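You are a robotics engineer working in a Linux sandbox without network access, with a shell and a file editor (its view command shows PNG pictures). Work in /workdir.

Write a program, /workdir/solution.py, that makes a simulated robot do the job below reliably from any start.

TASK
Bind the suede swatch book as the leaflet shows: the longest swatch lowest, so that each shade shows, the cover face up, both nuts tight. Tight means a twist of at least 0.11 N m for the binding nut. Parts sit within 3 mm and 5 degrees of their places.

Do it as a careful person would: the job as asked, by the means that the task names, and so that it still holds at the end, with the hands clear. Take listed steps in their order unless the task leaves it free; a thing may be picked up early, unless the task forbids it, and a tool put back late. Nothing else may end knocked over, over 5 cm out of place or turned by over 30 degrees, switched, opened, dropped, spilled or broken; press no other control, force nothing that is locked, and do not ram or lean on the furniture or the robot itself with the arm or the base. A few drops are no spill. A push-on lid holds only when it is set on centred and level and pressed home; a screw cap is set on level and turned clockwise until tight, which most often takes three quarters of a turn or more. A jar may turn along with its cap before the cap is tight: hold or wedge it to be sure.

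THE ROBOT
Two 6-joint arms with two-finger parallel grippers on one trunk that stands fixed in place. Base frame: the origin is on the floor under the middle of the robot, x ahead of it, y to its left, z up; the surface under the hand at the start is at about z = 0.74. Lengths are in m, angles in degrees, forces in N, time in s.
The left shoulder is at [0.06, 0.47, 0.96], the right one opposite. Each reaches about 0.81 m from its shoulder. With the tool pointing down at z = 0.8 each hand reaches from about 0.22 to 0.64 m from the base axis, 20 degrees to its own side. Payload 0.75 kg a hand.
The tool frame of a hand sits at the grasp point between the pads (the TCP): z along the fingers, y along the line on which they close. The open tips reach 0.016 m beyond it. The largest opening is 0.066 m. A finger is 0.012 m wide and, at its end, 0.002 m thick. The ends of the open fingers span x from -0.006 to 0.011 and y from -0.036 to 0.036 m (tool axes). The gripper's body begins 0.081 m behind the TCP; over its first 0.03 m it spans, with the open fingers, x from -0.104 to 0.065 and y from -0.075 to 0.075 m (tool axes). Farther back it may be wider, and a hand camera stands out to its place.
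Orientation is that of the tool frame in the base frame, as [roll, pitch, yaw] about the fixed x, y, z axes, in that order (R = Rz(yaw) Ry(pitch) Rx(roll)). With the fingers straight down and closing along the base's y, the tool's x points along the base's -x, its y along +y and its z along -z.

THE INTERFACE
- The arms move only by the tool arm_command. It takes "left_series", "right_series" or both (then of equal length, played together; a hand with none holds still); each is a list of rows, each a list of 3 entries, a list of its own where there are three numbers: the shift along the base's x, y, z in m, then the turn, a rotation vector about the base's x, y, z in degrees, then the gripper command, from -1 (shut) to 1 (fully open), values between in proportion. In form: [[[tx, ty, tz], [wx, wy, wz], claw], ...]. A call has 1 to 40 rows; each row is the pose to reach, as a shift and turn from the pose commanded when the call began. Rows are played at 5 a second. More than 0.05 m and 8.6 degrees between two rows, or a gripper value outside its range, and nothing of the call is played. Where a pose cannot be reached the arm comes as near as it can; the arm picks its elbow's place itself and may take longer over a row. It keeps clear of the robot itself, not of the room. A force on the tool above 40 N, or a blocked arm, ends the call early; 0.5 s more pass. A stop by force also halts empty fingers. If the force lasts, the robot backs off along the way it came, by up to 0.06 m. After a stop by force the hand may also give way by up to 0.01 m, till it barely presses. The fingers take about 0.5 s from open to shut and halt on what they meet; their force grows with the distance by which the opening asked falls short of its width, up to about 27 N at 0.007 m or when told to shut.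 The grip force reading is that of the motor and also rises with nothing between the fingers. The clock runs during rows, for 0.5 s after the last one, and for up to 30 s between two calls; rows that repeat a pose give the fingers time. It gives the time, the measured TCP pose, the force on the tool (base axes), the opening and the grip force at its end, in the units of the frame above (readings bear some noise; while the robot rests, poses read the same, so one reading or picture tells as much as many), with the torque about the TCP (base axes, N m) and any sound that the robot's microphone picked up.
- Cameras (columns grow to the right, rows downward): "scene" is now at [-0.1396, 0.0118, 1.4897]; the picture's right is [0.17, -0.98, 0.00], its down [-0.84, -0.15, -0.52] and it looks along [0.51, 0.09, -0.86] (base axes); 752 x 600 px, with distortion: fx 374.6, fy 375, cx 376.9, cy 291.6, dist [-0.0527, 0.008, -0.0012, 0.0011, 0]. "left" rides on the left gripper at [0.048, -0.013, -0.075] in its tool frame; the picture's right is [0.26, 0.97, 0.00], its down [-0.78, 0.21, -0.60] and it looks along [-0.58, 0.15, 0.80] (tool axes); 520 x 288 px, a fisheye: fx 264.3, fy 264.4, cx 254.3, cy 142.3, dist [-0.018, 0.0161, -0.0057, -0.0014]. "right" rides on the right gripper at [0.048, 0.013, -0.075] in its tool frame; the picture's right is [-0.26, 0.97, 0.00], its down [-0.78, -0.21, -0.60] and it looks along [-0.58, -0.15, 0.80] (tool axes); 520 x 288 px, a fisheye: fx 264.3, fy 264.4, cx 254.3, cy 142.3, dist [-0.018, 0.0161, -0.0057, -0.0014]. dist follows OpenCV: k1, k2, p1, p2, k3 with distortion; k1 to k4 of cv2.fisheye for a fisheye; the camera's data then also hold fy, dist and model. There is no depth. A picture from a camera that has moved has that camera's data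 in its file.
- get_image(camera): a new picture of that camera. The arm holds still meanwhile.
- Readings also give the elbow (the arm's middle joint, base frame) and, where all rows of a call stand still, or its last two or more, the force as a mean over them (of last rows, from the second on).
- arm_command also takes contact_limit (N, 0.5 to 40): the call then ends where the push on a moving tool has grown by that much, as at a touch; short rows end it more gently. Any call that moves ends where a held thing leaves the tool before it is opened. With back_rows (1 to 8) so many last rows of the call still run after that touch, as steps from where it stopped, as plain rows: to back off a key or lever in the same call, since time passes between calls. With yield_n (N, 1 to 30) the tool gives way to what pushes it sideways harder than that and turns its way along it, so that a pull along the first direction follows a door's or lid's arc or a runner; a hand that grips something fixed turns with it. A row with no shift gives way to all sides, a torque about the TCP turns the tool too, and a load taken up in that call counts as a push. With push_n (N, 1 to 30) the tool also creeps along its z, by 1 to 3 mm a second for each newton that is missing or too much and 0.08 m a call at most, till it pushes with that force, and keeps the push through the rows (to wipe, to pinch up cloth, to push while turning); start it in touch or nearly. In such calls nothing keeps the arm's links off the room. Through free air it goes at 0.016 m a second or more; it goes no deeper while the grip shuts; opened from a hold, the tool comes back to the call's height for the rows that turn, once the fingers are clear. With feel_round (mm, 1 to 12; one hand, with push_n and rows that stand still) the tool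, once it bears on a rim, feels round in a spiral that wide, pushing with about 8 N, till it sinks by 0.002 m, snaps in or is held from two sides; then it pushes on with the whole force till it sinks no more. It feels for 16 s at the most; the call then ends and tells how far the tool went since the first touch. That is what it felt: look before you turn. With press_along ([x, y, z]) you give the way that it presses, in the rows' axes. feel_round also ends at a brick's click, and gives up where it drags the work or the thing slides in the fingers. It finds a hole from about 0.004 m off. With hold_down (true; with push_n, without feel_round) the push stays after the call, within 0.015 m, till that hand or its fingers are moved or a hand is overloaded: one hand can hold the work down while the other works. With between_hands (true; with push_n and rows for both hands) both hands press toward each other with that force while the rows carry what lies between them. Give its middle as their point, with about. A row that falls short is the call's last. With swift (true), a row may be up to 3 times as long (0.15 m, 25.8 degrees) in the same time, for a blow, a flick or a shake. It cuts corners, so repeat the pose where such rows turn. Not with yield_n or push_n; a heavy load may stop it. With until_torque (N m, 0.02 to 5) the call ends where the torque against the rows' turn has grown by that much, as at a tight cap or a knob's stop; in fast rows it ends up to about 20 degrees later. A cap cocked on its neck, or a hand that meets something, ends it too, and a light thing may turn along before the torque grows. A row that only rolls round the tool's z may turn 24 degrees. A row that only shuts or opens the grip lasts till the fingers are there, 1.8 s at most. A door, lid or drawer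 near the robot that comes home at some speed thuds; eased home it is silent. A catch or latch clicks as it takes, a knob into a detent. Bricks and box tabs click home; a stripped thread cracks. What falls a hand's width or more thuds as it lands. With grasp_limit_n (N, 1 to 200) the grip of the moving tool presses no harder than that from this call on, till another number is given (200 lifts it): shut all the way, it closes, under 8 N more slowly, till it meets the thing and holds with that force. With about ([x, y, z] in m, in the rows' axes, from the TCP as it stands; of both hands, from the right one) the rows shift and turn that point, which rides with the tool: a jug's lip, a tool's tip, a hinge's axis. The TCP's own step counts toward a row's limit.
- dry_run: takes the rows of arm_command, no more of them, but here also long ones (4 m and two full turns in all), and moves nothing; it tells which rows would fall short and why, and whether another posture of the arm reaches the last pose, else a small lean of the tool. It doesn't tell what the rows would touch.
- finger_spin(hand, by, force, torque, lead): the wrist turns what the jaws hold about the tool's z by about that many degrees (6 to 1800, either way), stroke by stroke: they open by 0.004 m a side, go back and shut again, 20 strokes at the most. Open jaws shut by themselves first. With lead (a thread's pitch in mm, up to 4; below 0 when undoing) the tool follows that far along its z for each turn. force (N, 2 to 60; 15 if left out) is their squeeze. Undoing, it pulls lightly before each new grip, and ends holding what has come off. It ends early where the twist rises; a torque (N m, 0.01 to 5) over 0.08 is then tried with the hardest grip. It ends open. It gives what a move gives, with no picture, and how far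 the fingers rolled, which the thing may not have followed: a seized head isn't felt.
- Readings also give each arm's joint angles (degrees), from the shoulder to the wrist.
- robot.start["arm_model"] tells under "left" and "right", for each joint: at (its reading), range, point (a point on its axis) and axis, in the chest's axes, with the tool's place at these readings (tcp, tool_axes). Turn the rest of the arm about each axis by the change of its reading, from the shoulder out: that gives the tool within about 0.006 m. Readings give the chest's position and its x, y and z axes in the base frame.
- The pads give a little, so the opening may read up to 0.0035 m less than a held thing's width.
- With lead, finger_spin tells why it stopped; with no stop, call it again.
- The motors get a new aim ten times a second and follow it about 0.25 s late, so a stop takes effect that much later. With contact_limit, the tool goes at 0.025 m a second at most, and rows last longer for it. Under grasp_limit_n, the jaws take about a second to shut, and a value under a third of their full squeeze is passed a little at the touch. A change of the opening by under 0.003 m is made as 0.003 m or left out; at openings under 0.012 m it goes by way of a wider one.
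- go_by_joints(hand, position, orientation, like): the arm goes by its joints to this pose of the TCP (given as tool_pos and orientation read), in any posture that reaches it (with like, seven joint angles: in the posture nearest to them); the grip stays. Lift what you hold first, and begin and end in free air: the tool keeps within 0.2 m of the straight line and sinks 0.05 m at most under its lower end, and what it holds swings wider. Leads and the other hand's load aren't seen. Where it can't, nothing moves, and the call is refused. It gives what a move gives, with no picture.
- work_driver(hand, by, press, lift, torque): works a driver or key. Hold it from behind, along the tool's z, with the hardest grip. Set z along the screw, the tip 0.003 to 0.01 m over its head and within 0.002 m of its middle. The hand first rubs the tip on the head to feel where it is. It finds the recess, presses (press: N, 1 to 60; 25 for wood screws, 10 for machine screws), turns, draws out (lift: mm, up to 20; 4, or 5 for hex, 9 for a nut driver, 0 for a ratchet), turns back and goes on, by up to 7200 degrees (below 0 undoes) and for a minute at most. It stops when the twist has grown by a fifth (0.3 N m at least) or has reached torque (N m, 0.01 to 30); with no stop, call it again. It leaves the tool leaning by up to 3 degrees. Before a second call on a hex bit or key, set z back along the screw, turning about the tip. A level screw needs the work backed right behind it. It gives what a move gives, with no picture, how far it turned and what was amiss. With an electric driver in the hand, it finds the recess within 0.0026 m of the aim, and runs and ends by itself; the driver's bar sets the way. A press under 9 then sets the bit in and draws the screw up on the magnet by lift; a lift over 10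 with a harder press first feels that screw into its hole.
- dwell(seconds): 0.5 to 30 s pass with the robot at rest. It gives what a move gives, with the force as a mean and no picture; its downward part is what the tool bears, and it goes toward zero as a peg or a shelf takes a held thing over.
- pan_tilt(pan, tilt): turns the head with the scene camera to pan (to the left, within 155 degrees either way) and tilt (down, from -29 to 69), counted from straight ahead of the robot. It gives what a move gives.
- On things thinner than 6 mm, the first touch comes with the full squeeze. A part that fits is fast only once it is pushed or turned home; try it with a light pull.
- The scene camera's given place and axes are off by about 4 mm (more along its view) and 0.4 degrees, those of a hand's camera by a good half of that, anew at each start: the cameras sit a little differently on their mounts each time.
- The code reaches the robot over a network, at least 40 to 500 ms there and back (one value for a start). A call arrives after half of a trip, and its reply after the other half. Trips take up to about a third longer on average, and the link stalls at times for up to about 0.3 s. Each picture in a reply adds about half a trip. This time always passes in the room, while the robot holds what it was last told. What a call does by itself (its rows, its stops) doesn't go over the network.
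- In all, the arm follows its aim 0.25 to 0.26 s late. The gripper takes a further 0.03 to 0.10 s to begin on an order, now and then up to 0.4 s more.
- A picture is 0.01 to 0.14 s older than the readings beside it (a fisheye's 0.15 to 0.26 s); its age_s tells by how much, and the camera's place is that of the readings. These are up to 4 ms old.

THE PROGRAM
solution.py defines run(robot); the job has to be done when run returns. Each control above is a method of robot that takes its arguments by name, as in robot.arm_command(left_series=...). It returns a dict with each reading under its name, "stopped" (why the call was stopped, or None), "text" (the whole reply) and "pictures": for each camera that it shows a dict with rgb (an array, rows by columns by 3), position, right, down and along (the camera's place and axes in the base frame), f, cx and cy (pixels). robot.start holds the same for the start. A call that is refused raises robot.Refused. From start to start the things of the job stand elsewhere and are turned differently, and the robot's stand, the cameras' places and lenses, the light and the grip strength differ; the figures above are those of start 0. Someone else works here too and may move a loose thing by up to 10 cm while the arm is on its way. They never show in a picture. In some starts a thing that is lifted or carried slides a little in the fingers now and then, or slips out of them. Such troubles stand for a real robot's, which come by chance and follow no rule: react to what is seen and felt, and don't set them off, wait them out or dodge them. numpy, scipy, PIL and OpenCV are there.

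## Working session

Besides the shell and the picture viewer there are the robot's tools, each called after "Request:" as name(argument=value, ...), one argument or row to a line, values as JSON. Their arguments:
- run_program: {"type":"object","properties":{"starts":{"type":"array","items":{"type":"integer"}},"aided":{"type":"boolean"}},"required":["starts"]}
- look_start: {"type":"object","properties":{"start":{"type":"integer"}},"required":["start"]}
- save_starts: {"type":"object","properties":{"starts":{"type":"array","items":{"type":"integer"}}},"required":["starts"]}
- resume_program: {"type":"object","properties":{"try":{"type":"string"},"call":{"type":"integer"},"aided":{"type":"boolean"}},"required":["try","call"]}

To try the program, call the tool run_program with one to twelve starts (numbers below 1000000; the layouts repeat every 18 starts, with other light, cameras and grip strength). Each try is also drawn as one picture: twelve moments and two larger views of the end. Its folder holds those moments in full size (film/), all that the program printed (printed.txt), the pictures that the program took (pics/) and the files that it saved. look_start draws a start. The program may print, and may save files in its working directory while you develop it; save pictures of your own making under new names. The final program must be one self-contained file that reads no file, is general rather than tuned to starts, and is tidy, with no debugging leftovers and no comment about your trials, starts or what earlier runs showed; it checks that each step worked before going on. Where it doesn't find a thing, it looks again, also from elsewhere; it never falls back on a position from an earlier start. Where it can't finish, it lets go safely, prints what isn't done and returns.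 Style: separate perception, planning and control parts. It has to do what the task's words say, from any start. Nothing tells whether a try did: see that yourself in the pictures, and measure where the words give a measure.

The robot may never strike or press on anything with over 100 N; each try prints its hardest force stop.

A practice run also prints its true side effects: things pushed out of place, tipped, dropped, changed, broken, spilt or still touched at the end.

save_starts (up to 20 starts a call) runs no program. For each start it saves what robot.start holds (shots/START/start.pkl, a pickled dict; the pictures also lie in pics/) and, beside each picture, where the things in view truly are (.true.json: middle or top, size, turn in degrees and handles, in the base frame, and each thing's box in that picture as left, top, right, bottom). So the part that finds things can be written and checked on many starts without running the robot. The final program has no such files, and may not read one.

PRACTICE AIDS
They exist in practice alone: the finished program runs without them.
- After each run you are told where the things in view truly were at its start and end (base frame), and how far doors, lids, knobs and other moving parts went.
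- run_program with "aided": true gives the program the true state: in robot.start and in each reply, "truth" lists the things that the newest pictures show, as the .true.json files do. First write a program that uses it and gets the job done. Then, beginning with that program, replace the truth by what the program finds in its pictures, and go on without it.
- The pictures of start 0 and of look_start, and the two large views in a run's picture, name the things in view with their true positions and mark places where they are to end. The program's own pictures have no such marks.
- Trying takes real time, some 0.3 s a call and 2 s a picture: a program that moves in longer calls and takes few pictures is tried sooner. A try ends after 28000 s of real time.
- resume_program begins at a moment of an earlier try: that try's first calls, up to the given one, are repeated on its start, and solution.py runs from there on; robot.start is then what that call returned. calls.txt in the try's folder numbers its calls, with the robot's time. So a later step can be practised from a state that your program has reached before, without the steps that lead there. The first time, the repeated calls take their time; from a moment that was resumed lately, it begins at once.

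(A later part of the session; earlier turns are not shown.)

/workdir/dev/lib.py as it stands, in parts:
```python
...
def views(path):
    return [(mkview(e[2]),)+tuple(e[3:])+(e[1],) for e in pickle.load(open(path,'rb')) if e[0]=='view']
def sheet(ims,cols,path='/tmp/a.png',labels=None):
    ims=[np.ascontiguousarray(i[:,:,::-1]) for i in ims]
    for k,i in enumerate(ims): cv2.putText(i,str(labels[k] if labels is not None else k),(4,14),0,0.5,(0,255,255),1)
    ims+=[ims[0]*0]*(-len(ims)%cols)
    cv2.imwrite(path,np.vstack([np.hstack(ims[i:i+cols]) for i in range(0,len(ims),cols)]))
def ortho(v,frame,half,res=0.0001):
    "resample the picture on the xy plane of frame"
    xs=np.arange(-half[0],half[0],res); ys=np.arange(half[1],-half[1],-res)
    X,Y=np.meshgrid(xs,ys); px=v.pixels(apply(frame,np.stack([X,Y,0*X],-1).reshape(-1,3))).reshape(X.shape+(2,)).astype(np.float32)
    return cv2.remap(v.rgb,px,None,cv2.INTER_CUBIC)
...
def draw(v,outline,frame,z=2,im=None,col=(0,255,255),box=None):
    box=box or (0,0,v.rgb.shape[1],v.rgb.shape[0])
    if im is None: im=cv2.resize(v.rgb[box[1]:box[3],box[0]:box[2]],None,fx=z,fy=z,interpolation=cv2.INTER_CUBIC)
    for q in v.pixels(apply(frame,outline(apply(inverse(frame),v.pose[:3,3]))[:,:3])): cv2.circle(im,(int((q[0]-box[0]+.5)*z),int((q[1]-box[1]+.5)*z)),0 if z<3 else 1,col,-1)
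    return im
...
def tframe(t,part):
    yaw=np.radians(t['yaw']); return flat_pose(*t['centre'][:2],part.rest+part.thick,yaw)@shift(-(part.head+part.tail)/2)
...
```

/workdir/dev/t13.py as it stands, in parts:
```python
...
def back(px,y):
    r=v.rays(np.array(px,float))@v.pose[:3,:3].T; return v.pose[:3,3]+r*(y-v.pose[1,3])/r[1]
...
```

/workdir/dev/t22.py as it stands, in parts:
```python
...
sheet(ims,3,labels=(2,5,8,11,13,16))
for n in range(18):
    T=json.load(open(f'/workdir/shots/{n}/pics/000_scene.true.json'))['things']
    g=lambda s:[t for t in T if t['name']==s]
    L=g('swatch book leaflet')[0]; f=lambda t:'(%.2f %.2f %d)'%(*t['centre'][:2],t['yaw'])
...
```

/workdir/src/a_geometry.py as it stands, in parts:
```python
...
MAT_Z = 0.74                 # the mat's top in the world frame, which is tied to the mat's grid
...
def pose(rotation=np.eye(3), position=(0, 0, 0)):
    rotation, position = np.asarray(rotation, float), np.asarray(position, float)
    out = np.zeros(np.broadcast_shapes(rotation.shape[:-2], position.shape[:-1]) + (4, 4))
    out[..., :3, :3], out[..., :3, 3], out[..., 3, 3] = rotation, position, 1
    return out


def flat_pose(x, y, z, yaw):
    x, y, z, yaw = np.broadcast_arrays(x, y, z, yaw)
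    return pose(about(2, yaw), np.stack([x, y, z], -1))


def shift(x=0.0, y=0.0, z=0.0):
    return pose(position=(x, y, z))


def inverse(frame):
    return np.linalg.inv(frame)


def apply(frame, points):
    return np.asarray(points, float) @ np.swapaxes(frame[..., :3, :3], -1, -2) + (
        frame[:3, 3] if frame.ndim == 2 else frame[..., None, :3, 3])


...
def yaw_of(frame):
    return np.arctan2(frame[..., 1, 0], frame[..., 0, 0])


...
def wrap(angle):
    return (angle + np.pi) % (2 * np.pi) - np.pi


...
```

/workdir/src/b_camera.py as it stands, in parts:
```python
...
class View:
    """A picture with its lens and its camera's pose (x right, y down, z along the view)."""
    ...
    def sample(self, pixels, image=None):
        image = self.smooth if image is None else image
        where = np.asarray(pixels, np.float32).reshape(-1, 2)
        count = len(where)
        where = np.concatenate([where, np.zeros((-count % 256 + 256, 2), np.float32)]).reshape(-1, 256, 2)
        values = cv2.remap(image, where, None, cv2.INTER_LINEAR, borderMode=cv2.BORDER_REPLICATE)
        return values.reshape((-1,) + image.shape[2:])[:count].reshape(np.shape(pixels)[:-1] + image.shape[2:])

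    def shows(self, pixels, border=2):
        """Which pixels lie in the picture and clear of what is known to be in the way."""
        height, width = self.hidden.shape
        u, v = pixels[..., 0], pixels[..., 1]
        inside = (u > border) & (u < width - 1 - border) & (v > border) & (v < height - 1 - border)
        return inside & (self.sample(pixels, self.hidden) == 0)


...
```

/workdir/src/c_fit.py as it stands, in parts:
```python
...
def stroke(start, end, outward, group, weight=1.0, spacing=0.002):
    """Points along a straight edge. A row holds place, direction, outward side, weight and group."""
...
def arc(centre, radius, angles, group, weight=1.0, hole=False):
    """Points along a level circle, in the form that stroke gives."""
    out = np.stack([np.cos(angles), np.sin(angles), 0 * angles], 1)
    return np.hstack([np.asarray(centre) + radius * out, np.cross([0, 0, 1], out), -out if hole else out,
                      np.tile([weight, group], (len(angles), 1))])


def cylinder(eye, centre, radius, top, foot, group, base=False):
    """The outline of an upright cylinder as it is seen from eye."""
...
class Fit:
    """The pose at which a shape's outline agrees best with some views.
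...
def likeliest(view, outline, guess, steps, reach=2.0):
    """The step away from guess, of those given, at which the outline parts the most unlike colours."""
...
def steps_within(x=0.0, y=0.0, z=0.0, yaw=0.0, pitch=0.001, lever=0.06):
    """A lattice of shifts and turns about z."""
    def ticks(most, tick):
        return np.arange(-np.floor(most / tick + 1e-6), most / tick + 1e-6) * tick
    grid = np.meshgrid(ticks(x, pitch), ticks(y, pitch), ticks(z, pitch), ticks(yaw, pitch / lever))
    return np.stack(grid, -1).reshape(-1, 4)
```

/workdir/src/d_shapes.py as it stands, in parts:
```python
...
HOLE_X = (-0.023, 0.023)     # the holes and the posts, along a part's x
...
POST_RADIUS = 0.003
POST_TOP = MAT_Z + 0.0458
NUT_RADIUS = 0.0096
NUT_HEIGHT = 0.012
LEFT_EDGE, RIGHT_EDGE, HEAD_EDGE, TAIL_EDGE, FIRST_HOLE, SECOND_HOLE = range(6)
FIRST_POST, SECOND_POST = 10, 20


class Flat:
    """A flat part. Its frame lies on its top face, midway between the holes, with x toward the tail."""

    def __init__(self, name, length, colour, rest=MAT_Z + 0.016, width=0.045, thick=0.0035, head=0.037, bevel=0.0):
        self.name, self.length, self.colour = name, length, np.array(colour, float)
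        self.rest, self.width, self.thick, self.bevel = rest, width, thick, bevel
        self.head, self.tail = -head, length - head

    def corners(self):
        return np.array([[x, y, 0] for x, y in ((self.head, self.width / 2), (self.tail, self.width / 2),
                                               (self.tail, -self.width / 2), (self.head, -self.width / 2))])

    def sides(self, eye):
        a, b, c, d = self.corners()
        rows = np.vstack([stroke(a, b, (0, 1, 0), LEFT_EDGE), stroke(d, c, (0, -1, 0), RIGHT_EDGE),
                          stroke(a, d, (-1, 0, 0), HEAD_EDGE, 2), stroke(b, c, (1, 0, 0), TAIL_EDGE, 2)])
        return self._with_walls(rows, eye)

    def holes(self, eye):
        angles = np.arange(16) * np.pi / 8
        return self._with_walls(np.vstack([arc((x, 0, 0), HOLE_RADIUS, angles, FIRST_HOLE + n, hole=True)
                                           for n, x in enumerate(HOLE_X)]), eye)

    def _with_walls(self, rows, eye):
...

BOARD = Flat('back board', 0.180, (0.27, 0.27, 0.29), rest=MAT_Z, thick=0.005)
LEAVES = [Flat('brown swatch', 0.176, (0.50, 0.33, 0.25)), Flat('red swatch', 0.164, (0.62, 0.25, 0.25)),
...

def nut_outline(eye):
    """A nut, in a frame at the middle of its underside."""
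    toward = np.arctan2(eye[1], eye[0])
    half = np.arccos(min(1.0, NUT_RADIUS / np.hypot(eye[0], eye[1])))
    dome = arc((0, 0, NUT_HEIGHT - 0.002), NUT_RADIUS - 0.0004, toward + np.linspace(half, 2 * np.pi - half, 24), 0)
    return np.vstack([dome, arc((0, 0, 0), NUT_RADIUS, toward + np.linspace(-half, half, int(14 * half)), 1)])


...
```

View /tmp/a.png

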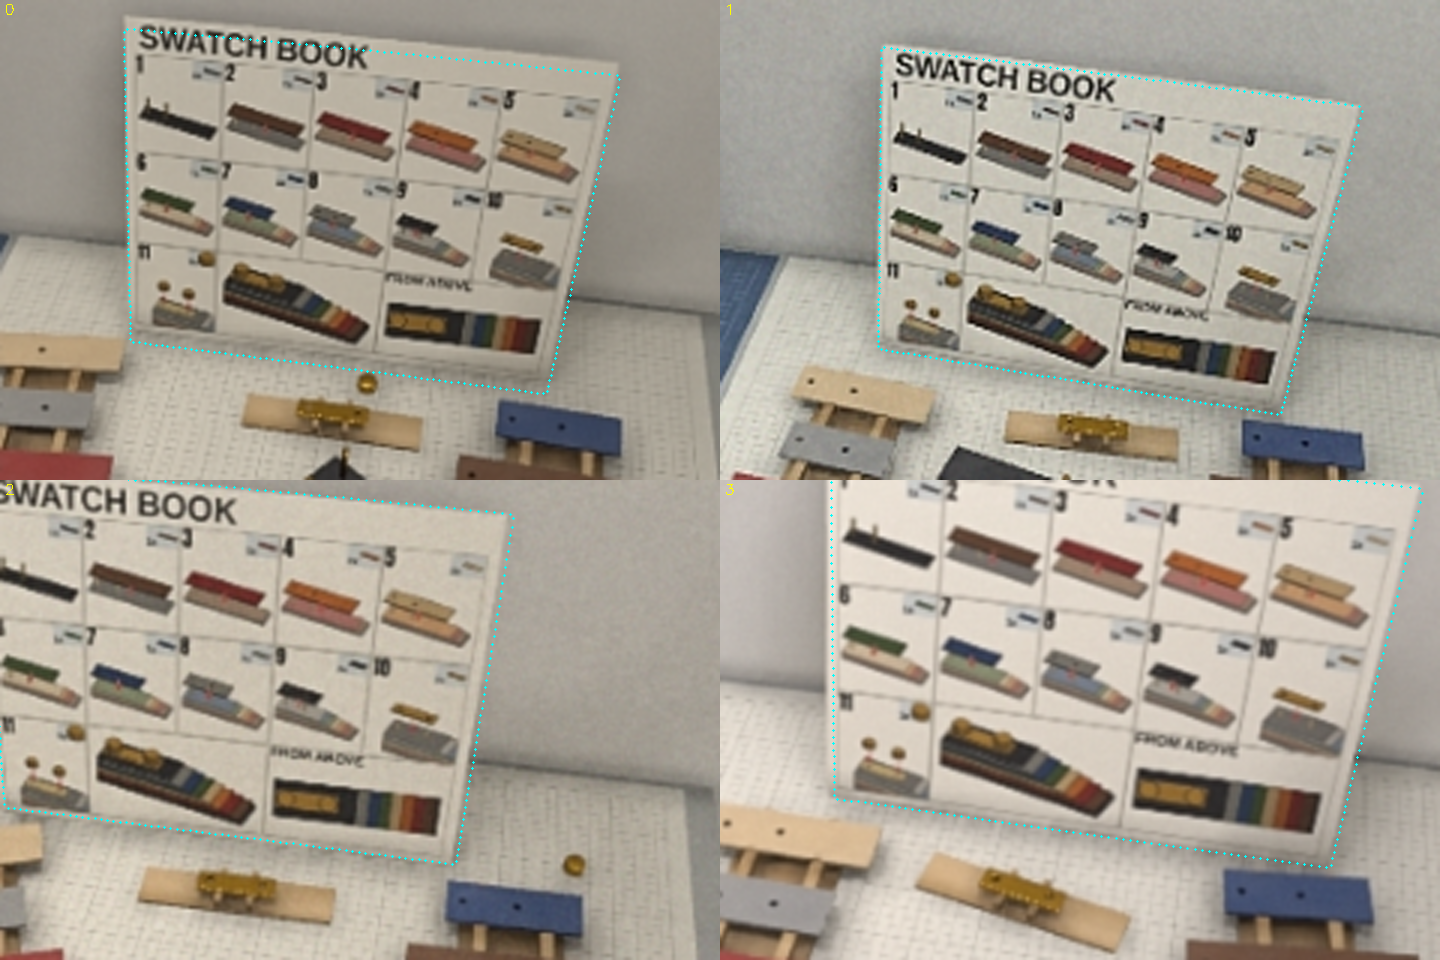

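```bash
cd /workdir && python - <<'E'
s=open('src/d_shapes.py').read()
a=s.index("class Flat:"); b=s.index("    def corners(self):")
s=s[:a]+'''class Flat:
    """A flat part. Its frame lies on its top face, midway between the holes, with x toward the tail.

    Its colour is given relative to the bare mat's; rest is the height at which it is laid out.
    """

    def __init__(self, name, length, colour, rest=MAT_Z + 0.0157, width=0.045, thick=0.0035, head=0.037, bevel=0.0):
        self.name, self.length, self.colour = name, length, np.array(colour, float)
        self.rest, self.width, self.thick, self.bevel = rest, width, thick, bevel
        self.head, self.tail, self.middle = -head, length - head, length / 2 - head

    def reversed(self, frame):
        """The frame that the part would have on the same spot, with its ends exchanged."""
        return frame @ flat_pose(2 * self.middle, 0, 0, np.pi)

'''+s[b:]
a=s.index("BOARD = Flat("); b=s.index("def nut_outline")
s=s[:a]+'''BOARD = Flat('back board', 0.180, (0.31, 0.32, 0.34), rest=MAT_Z, thick=0.005)
SWATCHES = [Flat('brown swatch', 0.176, (0.51, 0.39, 0.33)), Flat('red swatch', 0.164, (0.74, 0.37, 0.37)),
            Flat('orange swatch', 0.152, (0.83, 0.52, 0.29)), Flat('beige swatch', 0.140, (0.99, 0.90, 0.77)),
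            Flat('green swatch', 0.128, (0.43, 0.53, 0.39)), Flat('blue swatch', 0.116, (0.32, 0.39, 0.57)),
            Flat('grey swatch', 0.104, (0.73, 0.74, 0.77))]
COVER = Flat('front cover', 0.092, (0.28, 0.28, 0.31))
PLATE = Flat('binding plate', 0.068, BRASS, rest=MAT_Z + 0.015, width=0.020, thick=0.004, head=0.034, bevel=0.0005)
PILE = [BOARD] + SWATCHES + [COVER, PLATE]       # the book, from the bottom up


def top_of(part):
    """The height of a part's top face in the book. The book's frame is the board's, but down on the mat."""
    return sum(lower.thick for lower in PILE[:PILE.index(part) + 1])


def posts_outline(eye, foot):
    rows = []
    for x, group in zip(HOLE_X, (FIRST_POST, SECOND_POST)):
        rows += [cylinder(eye, (x, 0), POST_RADIUS, POST_HEIGHT - 0.001, foot, group),
                 arc((x, 0, POST_HEIGHT), POST_RADIUS - 0.001, np.arange(12) * np.pi / 6, group + 3)]
    return np.vstack(rows)


def book_outline(top):
    """The outline of the book when the given part lies uppermost."""
    def outline(eye):
        rows = [posts_outline(eye, top_of(top) + 0.003)]
        for part in [COVER, PLATE] if top is PLATE else [top]:
            sides = part.sides(eye - [0, 0, top_of(part)])
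            sides[:, 2] += top_of(part)
            rows.append(sides)
        return np.vstack(rows)
    return outline


def leaflet_outline(eye):
    """The leaflet, in a frame at the middle of its foot with x to the back."""
    (wide, high), back = LEAFLET_SIZE, LEAFLET_SIZE[1] * LEAFLET_LEAN
    a, b, c, d = (0, wide / 2, 0), (back, wide / 2, high), (back, -wide / 2, high), (0, -wide / 2, 0)
    return np.vstack([stroke(a, b, (0, 1, 0), 0, 1, 0.012), stroke(b, c, (0, 0, 1), 1, 1, 0.012),
                      stroke(d, c, (0, -1, 0), 2, 1, 0.012)])


'''+s[b:]
s=s.replace("POST_TOP = MAT_Z + 0.0458\n","POST_HEIGHT = 0.0458\n").replace("NUT_HEIGHT = 0.012\n","NUT_HEIGHT = 0.012\nBRASS = (0.62, 0.47, 0.16)\nLEAFLET_SIZE = (0.42, 0.29)\nLEAFLET_LEAN = 0.31          # how far back it lies for each unit of height\n")
open('src/d_shapes.py','w').write(s)
E
cat > src/e_survey.py <<'E'


# ======================================================================================
# Perception: finding things by their colours in a wide picture
# ======================================================================================

def lattice_of(*ticks):
    return np.stack(np.meshgrid(*ticks, indexing='ij'), -1).reshape(-1, len(ticks))


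def shade_of(colours):
    """Lightness, redness and blueness."""
    log = np.log(np.asarray(colours, np.float32) + 0.02)
    return np.stack([log.mean(-1), log[..., 0] - log[..., 1], log[..., 2] - log[..., 1]], -1)


def likeness(shades, colour):
    """How well shades agree with a colour, from 0 to 1. Brass gleams, so it gets more leeway."""
    miss = shades - shade_of(colour)
    if np.array_equal(colour, BRASS):
        miss[..., 2] = np.maximum(miss[..., 2], 0)
        return np.exp(-((miss / [0.9, 0.2, 0.55]) ** 2).sum(-1))
    return np.exp(-((miss / [0.24, 0.11, 0.11]) ** 2).sum(-1))


def face_pattern(part, height=0.0, start=None):
    """Points on a part's face from start to its tail, and points just off each of its sides."""
    inset, off = min(0.005, part.width / 4), 0.006
    xs = np.linspace((part.head if start is None else start) + inset, part.tail - inset, 8)
    ys = np.linspace(-1, 1, 3) * (part.width / 2 - inset)
    beside = [lattice_of(xs, [side * (part.width / 2 + off)], [height]) for side in (-1, 1)]
    beyond = [lattice_of([x], ys, [height]) for x in (part.head - off, part.tail + off)]
    return lattice_of(xs, ys, [height]), beside + beyond


class Survey:
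    """What one picture shows of the bench, to within a centimetre or so."""

    BENCH = lattice_of(np.arange(0.2, 0.8, 0.006), np.arange(-0.45, 0.7, 0.006), [MAT_Z])

    def __init__(self, view, leaflet=None):
        self.view = view
        pixels = view.pixels(self.BENCH)
        colours = view.sample(pixels[view.shows(pixels)])
        pale = colours[np.ptp(colours, axis=1) < 0.25 * colours.max(1)]
        level = np.percentile(pale.mean(1), 80) if len(pale) else 200
        white = pale[np.abs(pale.mean(1) / level - 1) < 0.1]
        self.shades = shade_of(view.smooth / (np.median(white, 0) if len(white) else level))
        self.leaflet = self._leaflet() if leaflet is None else leaflet

    def _shades(self, points):
        return self.view.sample(self.view.pixels(points), self.shades)

    def _like(self, points, colour):
        pixels = self.view.pixels(points)
        return likeness(self.view.sample(pixels, self.shades), colour) * self.view.shows(pixels)

    def _leaflet(self):
        """The leaflet is a pale rectangle before a darker wall, with dark drawings along its foot."""
        rim = leaflet_outline(None)[::2]
        inner, outer = rim[:, :3] - 0.007 * rim[:, 6:9], rim[:, :3] + 0.007 * rim[:, 6:9]
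        drawing = lattice_of([0], np.linspace(-0.18, -0.06, 5), [0.04, 0.055])
        drawing[:, 0] = LEAFLET_LEAN * drawing[:, 2]
        best = np.array([0.63, 0.12, 0.0])
        for ticks, pitch in (((17, 34, 3), (0.008, 0.008, 0.05)), ((3, 3, 3), (0.003, 0.003, 0.012))):
            poses = best + lattice_of(*(np.arange(-n, n + 1) for n in ticks)) * pitch
            frames = flat_pose(poses[:, 0], poses[:, 1], MAT_Z, poses[:, 2])
            step = self._shades(apply(frames, inner))[..., 0] - self._shades(apply(frames, outer))[..., 0]
            dark = -self._shades(apply(frames, drawing))[..., 0]
            best = poses[np.argmax(np.clip(step / 0.12, -1, 1).mean(1) + np.clip(dark / 0.7, 0, 1).mean(1))]
        return flat_pose(best[0], best[1], MAT_Z, best[2])

    def _hidden_by_leaflet(self, points):
        eye, local = apply(inverse(self.leaflet), self.view.pose[:3, 3]), apply(inverse(self.leaflet), points)
        depth, eye_depth = (p[..., 0] - LEAFLET_LEAN * p[..., 2] + 0.008 for p in (local, eye))
        crossing = eye + (local - eye) * (eye_depth / (eye_depth - depth))[..., None]
        return (depth > 0) & (np.abs(crossing[..., 1]) < LEAFLET_SIZE[0] / 2 + 0.01)

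    def _seeds(self, z, colours):
        points = self.BENCH + [0, 0, z - MAT_Z]
        like = np.max([self._like(points, colour) for colour in colours], 0) * ~self._hidden_by_leaflet(points)
        best = np.argsort(-like)[:2500]
        return points[best[like[best] > 0.4]]

    def _search(self, seeds, middle, merit):
        """The frame of the best merit, of those whose point middle lies near a seed."""
        if len(seeds) == 0:
            return None, 0.0
        seeds = np.unique(np.round(seeds[:, :2] / 0.012), axis=0) * 0.012
        poses = np.hstack([np.repeat(seeds, 36, 0), np.tile(np.arange(36) * np.pi / 18, len(seeds))[:, None]])
        for keep, pitch in ((12, (0.003, 0.003, 0.04)), (1, (0.001, 0.001, 0.015)), (1, None)):
            frames = flat_pose(poses[:, 0], poses[:, 1], 0, poses[:, 2]) @ shift(-middle)
            merits = merit(frames)
            order = np.argsort(-merits)[:keep]
            if pitch is None:
                return frames[order[0]], merits[order[0]]
            poses = (poses[order, None] + lattice_of(*[np.arange(-2, 3)] * 3) * pitch).reshape(-1, 3)

    def _brass(self, frame, points):
        """How much yellower than a neutral ground the picture is about the given points."""
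        near = lattice_of([-0.003, 0, 0.003], [-0.003, 0, 0.003], [0])
        return -self._shades(apply(frame, points)[:, None] + near)[..., 2].min(1).mean()

    def _marks(self, part, frame):
        """The evidence that the part's head end is where frame has it."""
        if part is BOARD:
            return self._brass(frame, lattice_of(HOLE_X, [0], [0.01, 0.02, 0.03]))
        if part is COVER:
            return self._brass(frame, lattice_of([COVER.tail - 0.011], [-0.01, 0, 0.01], [0]))
        near = lattice_of([-0.002, 0, 0.002], [-0.002, 0, 0.002], [0])
        return -self._like(apply(frame, lattice_of(HOLE_X, [0], [0]))[:, None] + near, part.colour).min(1).mean()

    def flat(self, part, z):
        """The frame of a loose part whose top face is at about the height z, or None."""
        face, around = face_pattern(part, z)

        def merit(frames):
            outside = np.array([self._like(apply(frames, side), part.colour).mean(1) for side in around])
            return self._like(apply(frames, face), part.colour).mean(1) - 0.4 * outside.max(0) - 0.6 * outside.mean(0)
        frame, best = self._search(self._seeds(z, [part.colour]), part.middle, merit)
        if best < 0.4:
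            return None
        frame = Fit([self.view], part.sides, frame @ shift(z=z), (0.003, 0.003, 1e-4, 1e-4, 1e-4, 0.04), (2, 2)).frame
        return max(frame, part.reversed(frame), key=lambda end: self._marks(part, end))

    def book(self, top):
        """The book's frame when the given part lies uppermost, or None."""
        if top is BOARD:
            frame = self.flat(BOARD, MAT_Z + BOARD.thick)
            return None if frame is None else frame @ shift(z=-BOARD.thick)
        pile = PILE[1:PILE.index(top) + 1]
        starts = [upper.tail for upper in pile[1:]] + [None]
        faces = [face_pattern(part, MAT_Z + top_of(part), start)[0] for part, start in zip(pile, starts)]
        faces = [face[:3] + (face[-3:] - face[:3]) / 2 for face in faces[:-1]] + faces[-1:]
        around = face_pattern(BOARD, MAT_Z + BOARD.thick)[1]

        def merit(frames):
            like = [self._like(apply(frames, face), part.colour).mean(1) for part, face in zip(pile, faces)]
            outside = np.mean([self._like(apply(frames, side), top.colour).mean(1) for side in around], 0)
            return 0.5 * like[-1] + 0.5 * np.mean(like[:-1] or like, 0) - outside
        anchor = pile[-1]
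        frame, best = self._search(self._seeds(MAT_Z + top_of(anchor), [anchor.colour]), anchor.middle, merit)
        if best < 0.35:
            return None
        frame = frame @ shift(z=MAT_Z)
        ends = [frame, anchor.reversed(frame)] if len(pile) == 1 else [frame]
        return max(ends, key=lambda end: self._brass(end, lattice_of(HOLE_X, [0], [0.02, 0.03])))

    def bare(self, points):
        """How much the mat looks bare at the given points, from 0 to 1."""
        pixels = self.view.pixels(points)
        shades = self.view.sample(pixels, self.shades)
        shades[..., 0] = np.minimum(shades[..., 0] + 0.12, 0)
        return likeness(shades, (0.98, 0.98, 0.98)) * self.view.shows(pixels) * ~self._hidden_by_leaflet(points)

    def nuts(self):
        """The frames of the brass nuts that stand on the mat, the clearest first."""
        seeds = self._seeds(MAT_Z + 0.008, [BRASS])
        spots = (seeds[:, None] + lattice_of([-0.002, 0, 0.002], [-0.002, 0, 0.002], [0])).reshape(-1, 3)
        circle = arc((0, 0, 0), 1, np.arange(12) * np.pi / 6, 0)[:, :3]
        inner = self._like(spots[:, None] + 0.005 * circle, BRASS).mean(1)
        rim = self._like(spots[:, None] + 0.017 * circle, BRASS).mean(1)
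        ground = np.sort(self.bare(spots[:, None] + 0.022 * circle), 1)[:, -6:].mean(1)
        merits, found = (inner - 2 * rim) * ground, []
        for index in np.argsort(-merits):
            if merits[index] > 0.25 and all(np.linalg.norm(spots[index, :2] - nut[:2, 3]) > 0.017 for nut in found):
                found.append(shift(*spots[index, :2], MAT_Z))
        return found
E
cat > dev/t25.py <<'E'
from lib import *
import time
def check(v,TT,label):
    t0=time.time(); s=Survey(v); T={t['name']:t for t in TT}; out=[]; errs=[]
    for p in PILE:
        F=s.flat(p,p.rest+p.thick); G=tframe(T[p.name],p)
        if F is None: out.append('MISS '+p.name); continue
        if p is PLATE and abs(wrap(yaw_of(F)-yaw_of(G)))>2: F=p.reversed(F)
        e=np.r_[(F-G)[:2,3]*1000,np.degrees(wrap(yaw_of(F)-yaw_of(G)))]; errs.append(e)
        if abs(e[:2]).max()>18 or abs(e[2])>5: out.append('BAD %s %s'%(p.name,e))
    m=np.median(errs,0); N=s.nuts(); tn=np.array([t['centre'][:2] for t in TT if t['name']=='binding nut'])
    ne=[np.linalg.norm(n[:2,3]-m[:2]/1000-tn,axis=1).min()*1000 for n in N]
    le=''
    if 'swatch book leaflet' in T:
        t=T['swatch book leaflet']; G=flat_pose(*t['centre'][:2],.74,np.radians(t['yaw']+90))@shift(-.068); le=np.r_[(s.leaflet-G)[:2,3]*1000,np.degrees(yaw_of(s.leaflet)-yaw_of(G))]-m
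    print(label,'off',m,'max',np.abs(errs-m).max(0),'nuts',np.array(ne),'leaf',le,out,'%.1fs'%(time.time()-t0))
if __name__=='__main__':
  for n in range(18,27):
    S=pickle.load(open(f'/workdir/runs/019_start{n}/survey.pkl','rb')); check(View(S['scene']),S['truth2'],n)
E
cd dev && python t25.py
```

```text
18 off [ 10.62   2.72   0.21] max [ 3.34  1.93  0.76] nuts [  1.88   1.88  42.94] leaf  [] 0.7s
19 off [ 1.09  4.28 -0.29] max [ 3.40  1.96  1.16] nuts [   2.57    1.28  210.16] leaf  [] 0.6s
20 off [-6.35  4.64  0.20] max [ 1.80  1.42  0.77] nuts [   5.74    0.73  107.48   98.35] leaf  [] 0.7s
21 off [-1.69  5.19  0.09] max [ 3.23  2.44  0.96] nuts [   3.28  243.74  237.28] leaf  [] 0.7s
22 off [ 6.30 -2.72  0.10] max [ 3.55  4.41  1.75] nuts [ 0.41  0.76] leaf  [] 0.6s
23 off [-4.08  4.80  0.35] max [ 1.13  1.95  0.64] nuts [  0.21   1.10  90.88] leaf  [] 0.7s
24 off [ 1.15  6.30  0.23] max [ 1.48  1.06  0.82] nuts [   3.16    0.72  185.23] leaf  [] 0.7s
25 off [-1.45  0.56  0.94] max [ 2.76  2.17  0.94] nuts [ 2.93] leaf  [] 0.7s
26 off [-3.82  7.94 -0.22] max [ 3.28  9.09  0.49] nuts [ 3.18] leaf  [] 0.6s
```

```bash
cd /workdir/dev && cat > t26.py <<'E'
from lib import *
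ims=[];lab=[]
for n in range(18,27):
    S=pickle.load(open(f'/workdir/runs/019_start{n}/survey.pkl','rb')); v=View(S['scene']); s=Survey(v)
    T={t['name']:t for t in S['truth2']}
    off=(s.flat(PLATE,.759)@shift(0)-tframe(T[PLATE.name],PLATE))[:2,3]
    for t in S['truth2']:
        if t['name']=='binding nut':
            im=ortho(v,flat_pose(*(t['centre'][:2]+off),.748,-np.pi/2),(.03,.03),.0004); ims.append(im); lab.append(n)
            c=np.array([*(t['centre'][:2]+off),.748]); P=c+lattice_of([-.004,0,.004],[-.004,0,.004],[0]); sh=s._shades(P); print(n,np.median(sh,0),sh.std(0),s._like(P,BRASS).mean().round(2))
    for N in s.nuts()[2:]: ims.append(ortho(v,flat_pose(*N[:2,3],.748,-np.pi/2),(.03,.03),.0004)); lab.append('x%d'%n)
sheet(ims,9,labels=lab)
E
python t26.py
```

```text
18 [-0.53  0.17 -0.54] [ 0.25  0.04  0.13] 0.3
18 [-0.71  0.21 -0.75] [ 0.19  0.02  0.12] 0.66
19 [-0.28  0.14 -0.69] [ 0.33  0.06  0.24] 0.42
19 [-0.33  0.13 -0.52] [ 0.25  0.06  0.17] 0.31
20 [-0.47  0.18 -0.64] [ 0.24  0.04  0.15] 0.38
20 [-0.79  0.21 -0.76] [ 0.11  0.03  0.18] 0.63
21 [-0.54  0.16 -0.51] [ 0.22  0.05  0.13] 0.29
21 [-0.20  0.10 -0.52] [ 0.29  0.08  0.17] 0.29
22 [-0.68  0.18 -0.61] [ 0.20  0.03  0.12] 0.44
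22 [-0.58  0.16 -0.60] [ 0.14  0.03  0.14] 0.37
23 [-0.16  0.05 -0.40] [ 0.24  0.05  0.17] 0.17
23 [-0.56  0.17 -0.65] [ 0.19  0.04  0.12] 0.47
24 [-0.80  0.20 -0.70] [ 0.06  0.02  0.09] 0.62
24 [-0.57  0.18 -0.68] [ 0.19  0.03  0.11] 0.43
25 [-0.72  0.20 -0.65] [ 0.10  0.01  0.08] 0.55
25 [-0.34  0.13 -0.56] [ 0.27  0.06  0.14] 0.27
26 [-0.41  0.14 -0.57] [ 0.16  0.03  0.10] 0.26
26 [-0.73  0.19 -0.61] [ 0.09  0.01  0.08] 0.45
```

View /tmp/a.png

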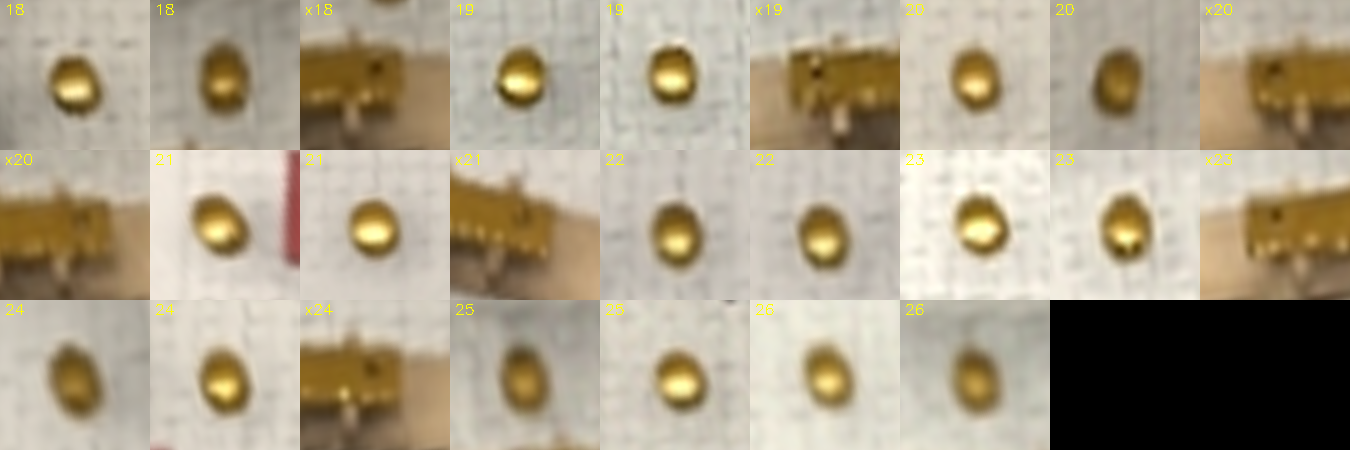

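```bash
cd /workdir && python - <<'E'
s=open('src/e_survey.py').read()
s=s.replace('''    miss = shades - shade_of(colour)
    if np.array_equal(colour, BRASS):
        miss[..., 2] = np.maximum(miss[..., 2], 0)
        return np.exp(-((miss / [0.9, 0.2, 0.55]) ** 2).sum(-1))
    return np.exp(-((miss / [0.24, 0.11, 0.11]) ** 2).sum(-1))''','''    if np.array_equal(colour, BRASS):
        red, yellow = shades[..., 1], -shades[..., 2]
        return np.clip((yellow - 0.25) / 0.3, 0, 1) * np.exp(-((red - 0.26 * yellow) / 0.13) ** 2)
    return np.exp(-(((shades - shade_of(colour)) / [0.24, 0.11, 0.11]) ** 2).sum(-1))''')
s=s.replace("Brass gleams, so it gets more leeway.","Brass gleams, so only its hue counts.")
s=s.replace("np.minimum(shades[..., 0] + 0.12, 0)","np.minimum(shades[..., 0] + 0.35, 0)")
s=s.replace("rim = self._like(spots[:, None] + 0.017 * circle, BRASS).mean(1)","rim = self._like(spots[:, None] + 0.018 * circle, BRASS).max(1)")
s=s.replace("(inner - 2 * rim) * ground","(inner - 0.7 * rim) * ground")
s=s.replace("if merits[index] > 0.25 and all","if merits[index] > 0.3 and all")
s=s.replace("found.append(shift(*spots[index, :2], MAT_Z))","found.append(shift(*spots[index, :2], MAT_Z)); DBG.append(merits[index])")
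open('src/e_survey.py','w').write(s)
s=open('dev/t25.py').read()
s=s.replace("S['truth2'],n)","S['truth2']+[t for t in S['truth'] if 'leaflet' in t['name']],n)").replace("import time","import time,lib\nDBG=lib.DBG=[]").replace("np.array(ne),","np.array(ne),np.array(DBG[-len(ne):]),")
s+='''  for n in range(18):
    S=pickle.load(open(f'/workdir/shots/{n}/start.pkl','rb')); check(View(S['pictures']['scene']),json.load(open(f'/workdir/shots/{n}/pics/000_scene.true.json'))['things'],n)
'''
open('dev/t25.py','w').write(s)
E
cd dev; python t25.py
```

```text
18 off [ 10.62   2.73   0.21] max [ 3.34  1.92  0.76] nuts [ 1.41  1.88] [ 0.98  0.79] leaf [14.38  4.27 -1.70] [] 0.8s
19 off [ 1.09  4.28 -0.29] max [ 3.41  1.96  1.16] nuts [ 2.30  3.92] [ 0.91  0.88] leaf [10.82 -1.84 -0.26] [] 0.7s
20 off [-6.35  4.63  0.20] max [ 1.80  1.43  1.38] nuts [ 5.74  0.72] [ 0.99  0.85] leaf [ 3.35  1.37 -0.20] [] 0.7s
21 off [-1.72  5.18  0.09] max [ 3.26  2.44  0.96] nuts [ 6.08  1.90] [ 0.88  0.74] leaf [11.71  0.63 -0.58] [] 0.8s
22 off [ 6.30 -2.72  0.10] max [ 3.55  4.41  1.39] nuts [ 1.73  1.86] [ 0.94  0.92] leaf [ -5.31 -13.09   7.49] [] 0.7s
23 off [-4.08  4.80  0.35] max [ 1.15  1.95  0.89] nuts [ 2.09  3.08] [ 0.96  0.79] leaf [ 6.04  2.57 -0.86] [] 0.7s
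24 off [ 1.15  6.30  0.23] max [ 1.48  1.06  0.82] nuts [ 1.18  6.28] [ 0.97  0.96] leaf [ 6.85  3.70 -2.29] [] 0.8s
25 off [-1.48  0.56  0.94] max [ 2.73  2.17  0.94] nuts [ 2.91  0.73] [ 0.91  0.76] leaf [ 7.48  7.44 -3.81] [] 0.7s
26 off [-3.82  7.95 -0.25] max [ 3.28  9.07  0.46] nuts [ 3.18  1.26] [ 0.92  0.86] leaf [ 4.82  0.05  0.25] [] 0.7s
0 off [-4.47 11.12  0.63] max [ 1.38  1.36  3.41] nuts [ 3.64  1.22] [ 0.94  0.80] leaf [ 7.47  6.88 -4.18] [] 0.8s
1 off [-4.61  4.62  0.14] max [   1.20    2.58  179.61] nuts [ 3.87  2.29] [ 0.98  0.97] leaf [ 5.52 -2.18 -1.38] ['BAD front cover [  -4.98    2.23 -179.47]'] 0.7s
2 off [ 7.46 -1.06  0.19] max [  17.76   42.94  180.06] nuts [ 2.76  1.04] [ 0.97  0.92] leaf [ 13.54 -34.94  -2.36] ['BAD grey swatch [  25.21  -44.00 -179.47]', 'BAD front cover [   7.00    1.38 -179.87]'] 0.8s
3 off [  6.18  10.32   0.01] max [   4.02    5.52  179.67] nuts [ 4.10  1.85] [ 0.80  0.73] leaf [11.81  3.49 -4.05] ['BAD front cover [   5.43    4.80 -179.66]'] 0.8s
4 off [-0.84 -5.82  0.31] max [   1.63    6.53  179.61] nuts [ 2.02  5.29] [ 0.96  0.90] leaf [ 9.83  3.00  0.06] ['BAD front cover [   0.55    0.72  179.92]'] 0.7s
5 off [-5.07  2.24 -0.36] max [ 3.68  3.23  0.96] nuts [ 6.97  5.21] [ 0.99  0.84] leaf  [] 0.8s
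6 off [13.45  6.22 -0.03] max [   2.52    3.44  179.54] nuts [ 6.57  4.61] [ 1.00  0.98] leaf [-2.45 -5.22  1.40] ['BAD front cover [  11.27    7.49 -179.57]'] 0.8s
7 off [-1.06  2.46  0.45] max [   1.25    4.10  178.91] nuts [ 2.98  6.43] [ 0.97  0.95] leaf [12.06  2.54 -4.81] ['BAD front cover [  -1.14   -1.64 -178.46]'] 0.8s
8 off [-4.36 -0.23  0.28] max [ 1.38  0.69  0.69] nuts [ 2.65  1.39] [ 0.99  0.98] leaf [ 8.36  6.23 -1.66] [] 0.8s
9 off [ 9.82 -6.02 -0.11] max [ 2.31  2.96  1.91] nuts [ 5.22  1.31] [ 0.97  0.95] leaf [11.17  1.83 -3.93] [] 0.8s
10 off [-3.97  1.93 -0.27] max [ 1.12  1.25  1.57] nuts [ 4.47  5.12] [ 0.90  0.33] leaf [ -2.03 -58.93  -1.91] [] 0.8s
11 off [-1.33 -8.67 -0.21] max [   3.12   47.45  172.40] nuts [ 7.68  3.34] [ 0.99  0.95] leaf [ 11.32 -14.52   0.41] ['BAD grey swatch [  1.80 -56.12 172.19]'] 0.8s
12 off [-0.67 -1.49  0.08] max [   1.99    3.56  179.96] nuts [ 3.05  3.41] [ 0.99  0.95] leaf [ 9.57  5.93 -0.74] ['BAD front cover [  -0.08    2.07 -179.88]'] 0.8s
13 off [ 4.78  3.85  0.29] max [  16.96   59.64  180.23] nuts [ 0.79  1.23] [ 0.67  0.51] leaf [12.22 -0.85 -1.09] ['BAD beige swatch [-7.17 57.47  1.54]', 'BAD green swatch [ 21.74 -55.79 179.03]', 'MISS blue swatch', 'BAD grey swatch [ 8.20  5.78  5.32]', 'BAD front cover [   3.29   -1.24 -179.94]'] 0.9s
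14 off [-6.50 -7.38 -0.03] max [   3.88    5.71  178.63] nuts [ 1.70  2.04] [ 0.97  0.91] leaf [  1.49 -72.43   6.13] ['BAD front cover [  -7.38  -13.09 -178.66]'] 0.8s
15 off [-3.86  2.85  0.08] max [ 1.57  1.17  0.76] nuts [ 2.43  3.14] [ 0.97  0.96] leaf [ 6.85 -2.04  0.23] [] 0.9s
16 off [-3.60 -0.73 -0.11] max [ 2.12  5.48  0.86] nuts [ 5.54  5.40] [ 0.97  0.94] leaf [ 5.56  6.10 -1.08] [] 0.8s
17 off [-5.60 -5.19  0.19] max [ 2.40  2.75  0.65] nuts [ 2.72  3.00] [ 0.99  0.94] leaf [ 8.60  5.19 -0.19] [] 0.8s
```

```bash
cd /workdir/dev && cat > t27.py <<'E'
from lib import *
import lib; lib.DBG=[]
ims=[];lab=[]
for n in (1,2,3,4,6,7,12,14):
    S=pickle.load(open(f'/workdir/shots/{n}/start.pkl','rb')); v=View(S['pictures']['scene']); s=Survey(v)
    ims.append(ortho(v,s.flat(COVER,.7592)@shift(COVER.middle),(.06,.03),.0004)); lab.append(n)
for n in (19,20,21,22):
  for e in views(f'/workdir/runs/019_start{n}/log.pkl'):
    if e[-1]=='right':
        S=pickle.load(open(f'/workdir/runs/019_start{n}/survey.pkl','rb')); T={t['name']:t for t in S['truth2']}; v=e[0]; F=tframe(T[COVER.name],COVER)
        if v.shows(v.pixels(apply(F,COVER.corners()))).all():
            F=Fit([v],COVER.outline,likeliest(v,COVER.outline,F,steps_within(.02,.02,0,.05,.002)),(.01,.01,.0003,.003,.003,.1)).frame
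            ims.append(ortho(v,F@shift(COVER.middle),(.06,.03),.0004)); lab.append('h%d'%n); break
L=[]
for n in (18,22,25):
    S=pickle.load(open(f'/workdir/runs/019_start{n}/survey.pkl','rb')); v=View(S['scene']); s=Survey(v)
    L.append(draw(v,leaflet_outline,s.leaflet,z=2,box=(270,120,510,290)))
sheet(L,3,'/tmp/b.png')
sheet(ims,4,labels=lab)
a,b=cv2.imread('/tmp/a.png'),cv2.imread('/tmp/b.png'); cv2.imwrite('/tmp/a.png',np.vstack([np.pad(a,((0,0),(0,b.shape[1]-a.shape[1]),(0,0))),b]))
E
python t27.py
```

```text
(no output)
```

View /tmp/a.png

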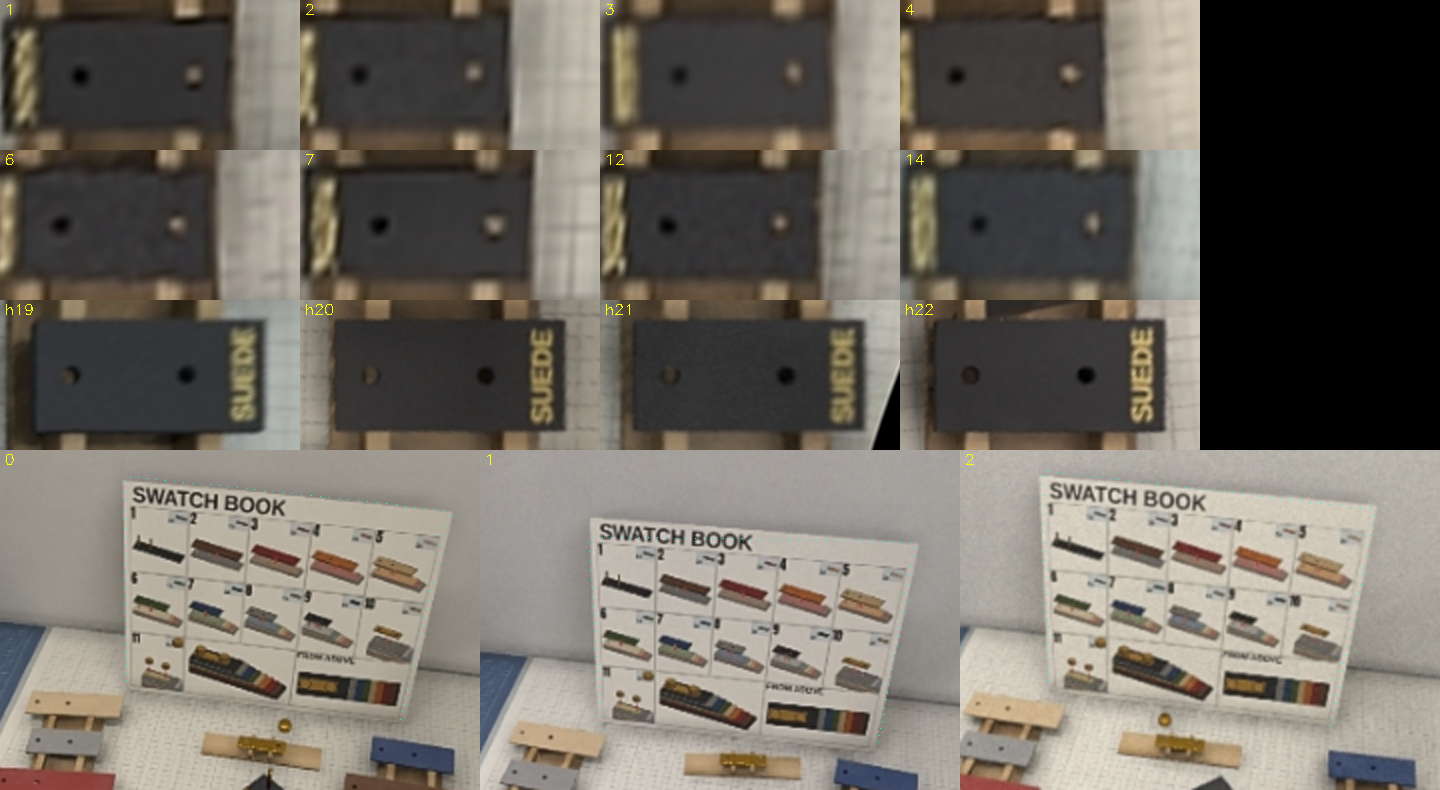

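```bash
cd /workdir && python - <<'E'
s=open('src/e_survey.py').read()
s=s.replace('''def face_pattern(part, height=0.0, start=None):
    """Points on a part's face from start to its tail, and points just off each of its sides."""
    inset, off = min(0.005, part.width / 4), 0.006
    xs = np.linspace((part.head if start is None else start) + inset, part.tail - inset, 8)
''','''def face_pattern(part, height=0.0):
    """Points on the plain portion of a part's face, and points just off each of its sides."""
    inset, off = min(0.005, part.width / 4), 0.006
    xs = np.linspace(part.head + inset, (TITLE_X - 0.005 if part is COVER else part.tail) - inset, 8)
''')
s=s.replace('''        return flat_pose(best[0], best[1], MAT_Z, best[2])
''','''        guess = flat_pose(best[0], best[1], MAT_Z, best[2])
        return Fit([self.view], leaflet_outline, guess, (0.02, 0.02, 1e-4, 1e-4, 1e-4, 0.1), (5, 4, 3, 2)).frame
''')
s=s.replace('''            return self._brass(frame, lattice_of([COVER.tail - 0.011], [-0.01, 0, 0.01], [0]))
''','''            return self._title(frame, 0)
''')
s=s.replace('''    def _marks(self''','''    def _title(self, frames, height):
        """How much the cover's gilt title shows, from 0 to 1."""
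        shades = self._shades(apply(frames, lattice_of([TITLE_X], np.linspace(-0.014, 0.014, 5), [height])))
        return np.clip(-shades[..., 2] / 0.25, 0, 1).mean(-1)

    def _marks(self''')
s=s.replace('''            return self._like(apply(frames, face), part.colour).mean(1) - 0.4 * outside.max(0) - 0.6 * outside.mean(0)
''','''            inside = self._like(apply(frames, face), part.colour).mean(1)
            if part is COVER:
                inside *= 0.5 + 0.5 * self._title(frames, z)
            return inside - 0.4 * outside.max(0) - 0.6 * outside.mean(0)
''')
a=s.index("        pile = PILE[1:PILE.index(top) + 1]"); b=s.index("        def merit(frames):\n            like = [")
s=s[:a]+'''        pile = PILE[1:PILE.index(top) + 1]
        faces = [lattice_of([part.tail - 0.004], [-0.015, 0, 0.015], [MAT_Z + top_of(part)]) for part in pile[:-1]]
        faces.append(face_pattern(top, MAT_Z + top_of(top))[0])
        around = face_pattern(top, MAT_Z + top_of(top))[1]

'''+s[b:]
s=s.replace('''        anchor = pile[-1]
        frame, best = self._search(self._seeds(MAT_Z + top_of(anchor), [anchor.colour]), anchor.middle, merit)''','''        frame, best = self._search(self._seeds(MAT_Z + top_of(top), top.colour), top.middle, merit)''').replace("anchor.reversed","top.reversed")
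s=s.replace('''    def _seeds(self, z, colours):
        points = self.BENCH + [0, 0, z - MAT_Z]
        like = np.max([self._like(points, colour) for colour in colours], 0) * ~self._hidden_by_leaflet(points)''','''    def _seeds(self, z, colour):
        points = self.BENCH + [0, 0, z - MAT_Z]
        like = self._like(points, colour) * ~self._hidden_by_leaflet(points)''').replace("[part.colour]), part.middle","part.colour), part.middle").replace("0.008, [BRASS])","0.008, BRASS)")
s=s.replace("; DBG.append(merits[index])","")
open('src/e_survey.py','w').write(s)
s=open('src/d_shapes.py').read()
s=s.replace("PLATE = Flat(","TITLE_X = COVER.tail - 0.009\nPLATE = Flat(")
open('src/d_shapes.py','w').write(s)
s=open('dev/t25.py').read()
s=s.replace("np.array(DBG[-len(ne):]),","")
open('dev/t25.py','w').write(s)
E
cd dev; python t25.py | cut -c1-200
```

```text
18 off [ 10.62   2.73   0.18] max [ 3.34  1.92  0.73] nuts [ 1.41  1.88] leaf [ 0.92 -3.78  1.89] [] 0.7s
19 off [ 1.09  4.28 -0.30] max [ 3.41  1.99  1.17] nuts [ 2.30  3.92] leaf [ 3.14 -1.09 -0.27] [] 0.6s
20 off [-6.36  4.63  0.20] max [ 1.79  1.43  1.38] nuts [ 5.73  0.73] leaf [ 2.08  0.15 -0.17] [] 0.6s
21 off [-1.72  5.18  0.11] max [ 3.26  2.44  0.97] nuts [ 6.08  1.90] leaf [ 6.71 -2.01 -0.69] [] 0.6s
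22 off [ 6.33 -2.72  0.10] max [ 3.52  4.41  1.39] nuts [ 1.69  1.84] leaf [ -6.59 -13.54   7.98] [] 0.5s
23 off [-4.08  4.80  0.35] max [ 1.15  1.95  0.89] nuts [ 2.09  3.08] leaf [ 1.66  1.57 -1.17] [] 0.5s
24 off [ 1.15  6.30  0.23] max [ 1.48  1.06  0.82] nuts [ 1.18  6.28] leaf [ 3.98  0.04 -0.28] [] 0.5s
25 off [-1.48  0.56  0.94] max [ 2.73  2.17  0.94] nuts [ 2.91  0.73] leaf [ 5.79  0.87 -0.21] [] 0.5s
26 off [-3.82  7.95 -0.25] max [ 3.28  3.46  0.51] nuts [ 3.18  1.26] leaf [-0.38  1.08 -0.56] [] 0.6s
0 off [-4.47 11.12  0.54] max [ 1.38  1.36  3.49] nuts [ 3.64  1.22] leaf [ 1.87  1.53 -0.69] [] 0.6s
1 off [-4.60  5.18  0.19] max [ 1.21  2.02  0.95] nuts [ 3.69  2.70] leaf [ 0.86  0.31  0.07] [] 0.6s
2 off [ 7.46 -1.64  0.25] max [  17.76   42.36  179.72] nuts [ 3.03  0.58] leaf [  7.97 -45.35   2.12] ['BAD grey swatch [  25.21  -44.00 -179.47]'] 0.6s
3 off [  6.19  10.32   0.06] max [ 4.01  4.11  0.99] nuts [ 4.10  1.84] leaf [11.85 -3.74 -0.93] [] 0.7s
4 off [-0.84 -5.82  0.27] max [ 1.63  2.78  0.64] nuts [ 2.02  5.29] leaf [ 2.09  0.42  0.61] [] 0.6s
5 off [-5.07  2.24 -0.35] max [ 3.68  3.23  0.95] nuts [ 6.97  5.21] leaf  [] 0.7s
6 off [ 13.45   5.43   0.00] max [ 2.52  2.65  0.61] nuts [ 6.47  4.81] leaf [ 3.08 -7.65  2.78] [] 0.7s
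7 off [-1.06  2.46  0.54] max [ 1.26  0.87  1.68] nuts [ 2.97  6.43] leaf [ 4.65  0.31 -0.60] [] 0.6s
8 off [-4.35 -0.22  0.28] max [ 1.38  0.68  0.72] nuts [ 2.66  1.38] leaf [ 5.73  1.59  0.01] [] 0.6s
9 off [ 9.82 -6.02 -0.11] max [ 2.31  2.96  1.88] nuts [ 5.22  1.31] leaf [ 9.52 -3.82  0.34] [] 0.7s
10 off [-3.97  1.93 -0.27] max [ 1.12  1.25  1.57] nuts [ 4.47] leaf [  2.48 -69.54   0.77] [] 0.6s
11 off [-1.33 -8.67 -0.21] max [   3.12   47.45  172.40] nuts [ 7.68  3.34] leaf [  4.94 -16.96   0.86] ['BAD grey swatch [  1.80 -56.12 172.19]'] 0.6s
12 off [-0.67 -1.49  0.08] max [ 2.00  3.47  1.30] nuts [ 3.06  3.41] leaf [-0.98  1.97  0.34] [] 0.7s
13 off [ 4.78  3.85  0.49] max [  16.96   59.64  178.55] nuts [ 0.79  1.23] leaf [10.93 -2.62 -0.84] ['BAD beige swatch [-7.17 57.47  1.54]', 'BAD green swatch [ 21.74 -55.79 179.03]', 'MISS blue swat
14 off [-6.50 -7.38  0.06] max [ 3.88  3.68  0.77] nuts [ 1.70  2.04] leaf [  6.28 -66.92   3.29] [] 0.6s
15 off [-3.85  2.87  0.01] max [ 1.58  1.15  0.82] nuts [ 2.43  3.16] leaf [ 4.59  0.62  0.28] [] 0.6s
16 off [-3.60 -0.98 -0.11] max [ 2.12  1.48  0.86] nuts [ 5.49  5.40] leaf [ 3.92  0.74 -0.43] [] 0.6s
17 off [-5.60 -5.19  0.19] max [ 2.40  2.75  0.79] nuts [ 2.72  3.00] leaf [-1.56  2.45  0.25] [] 0.6s
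```

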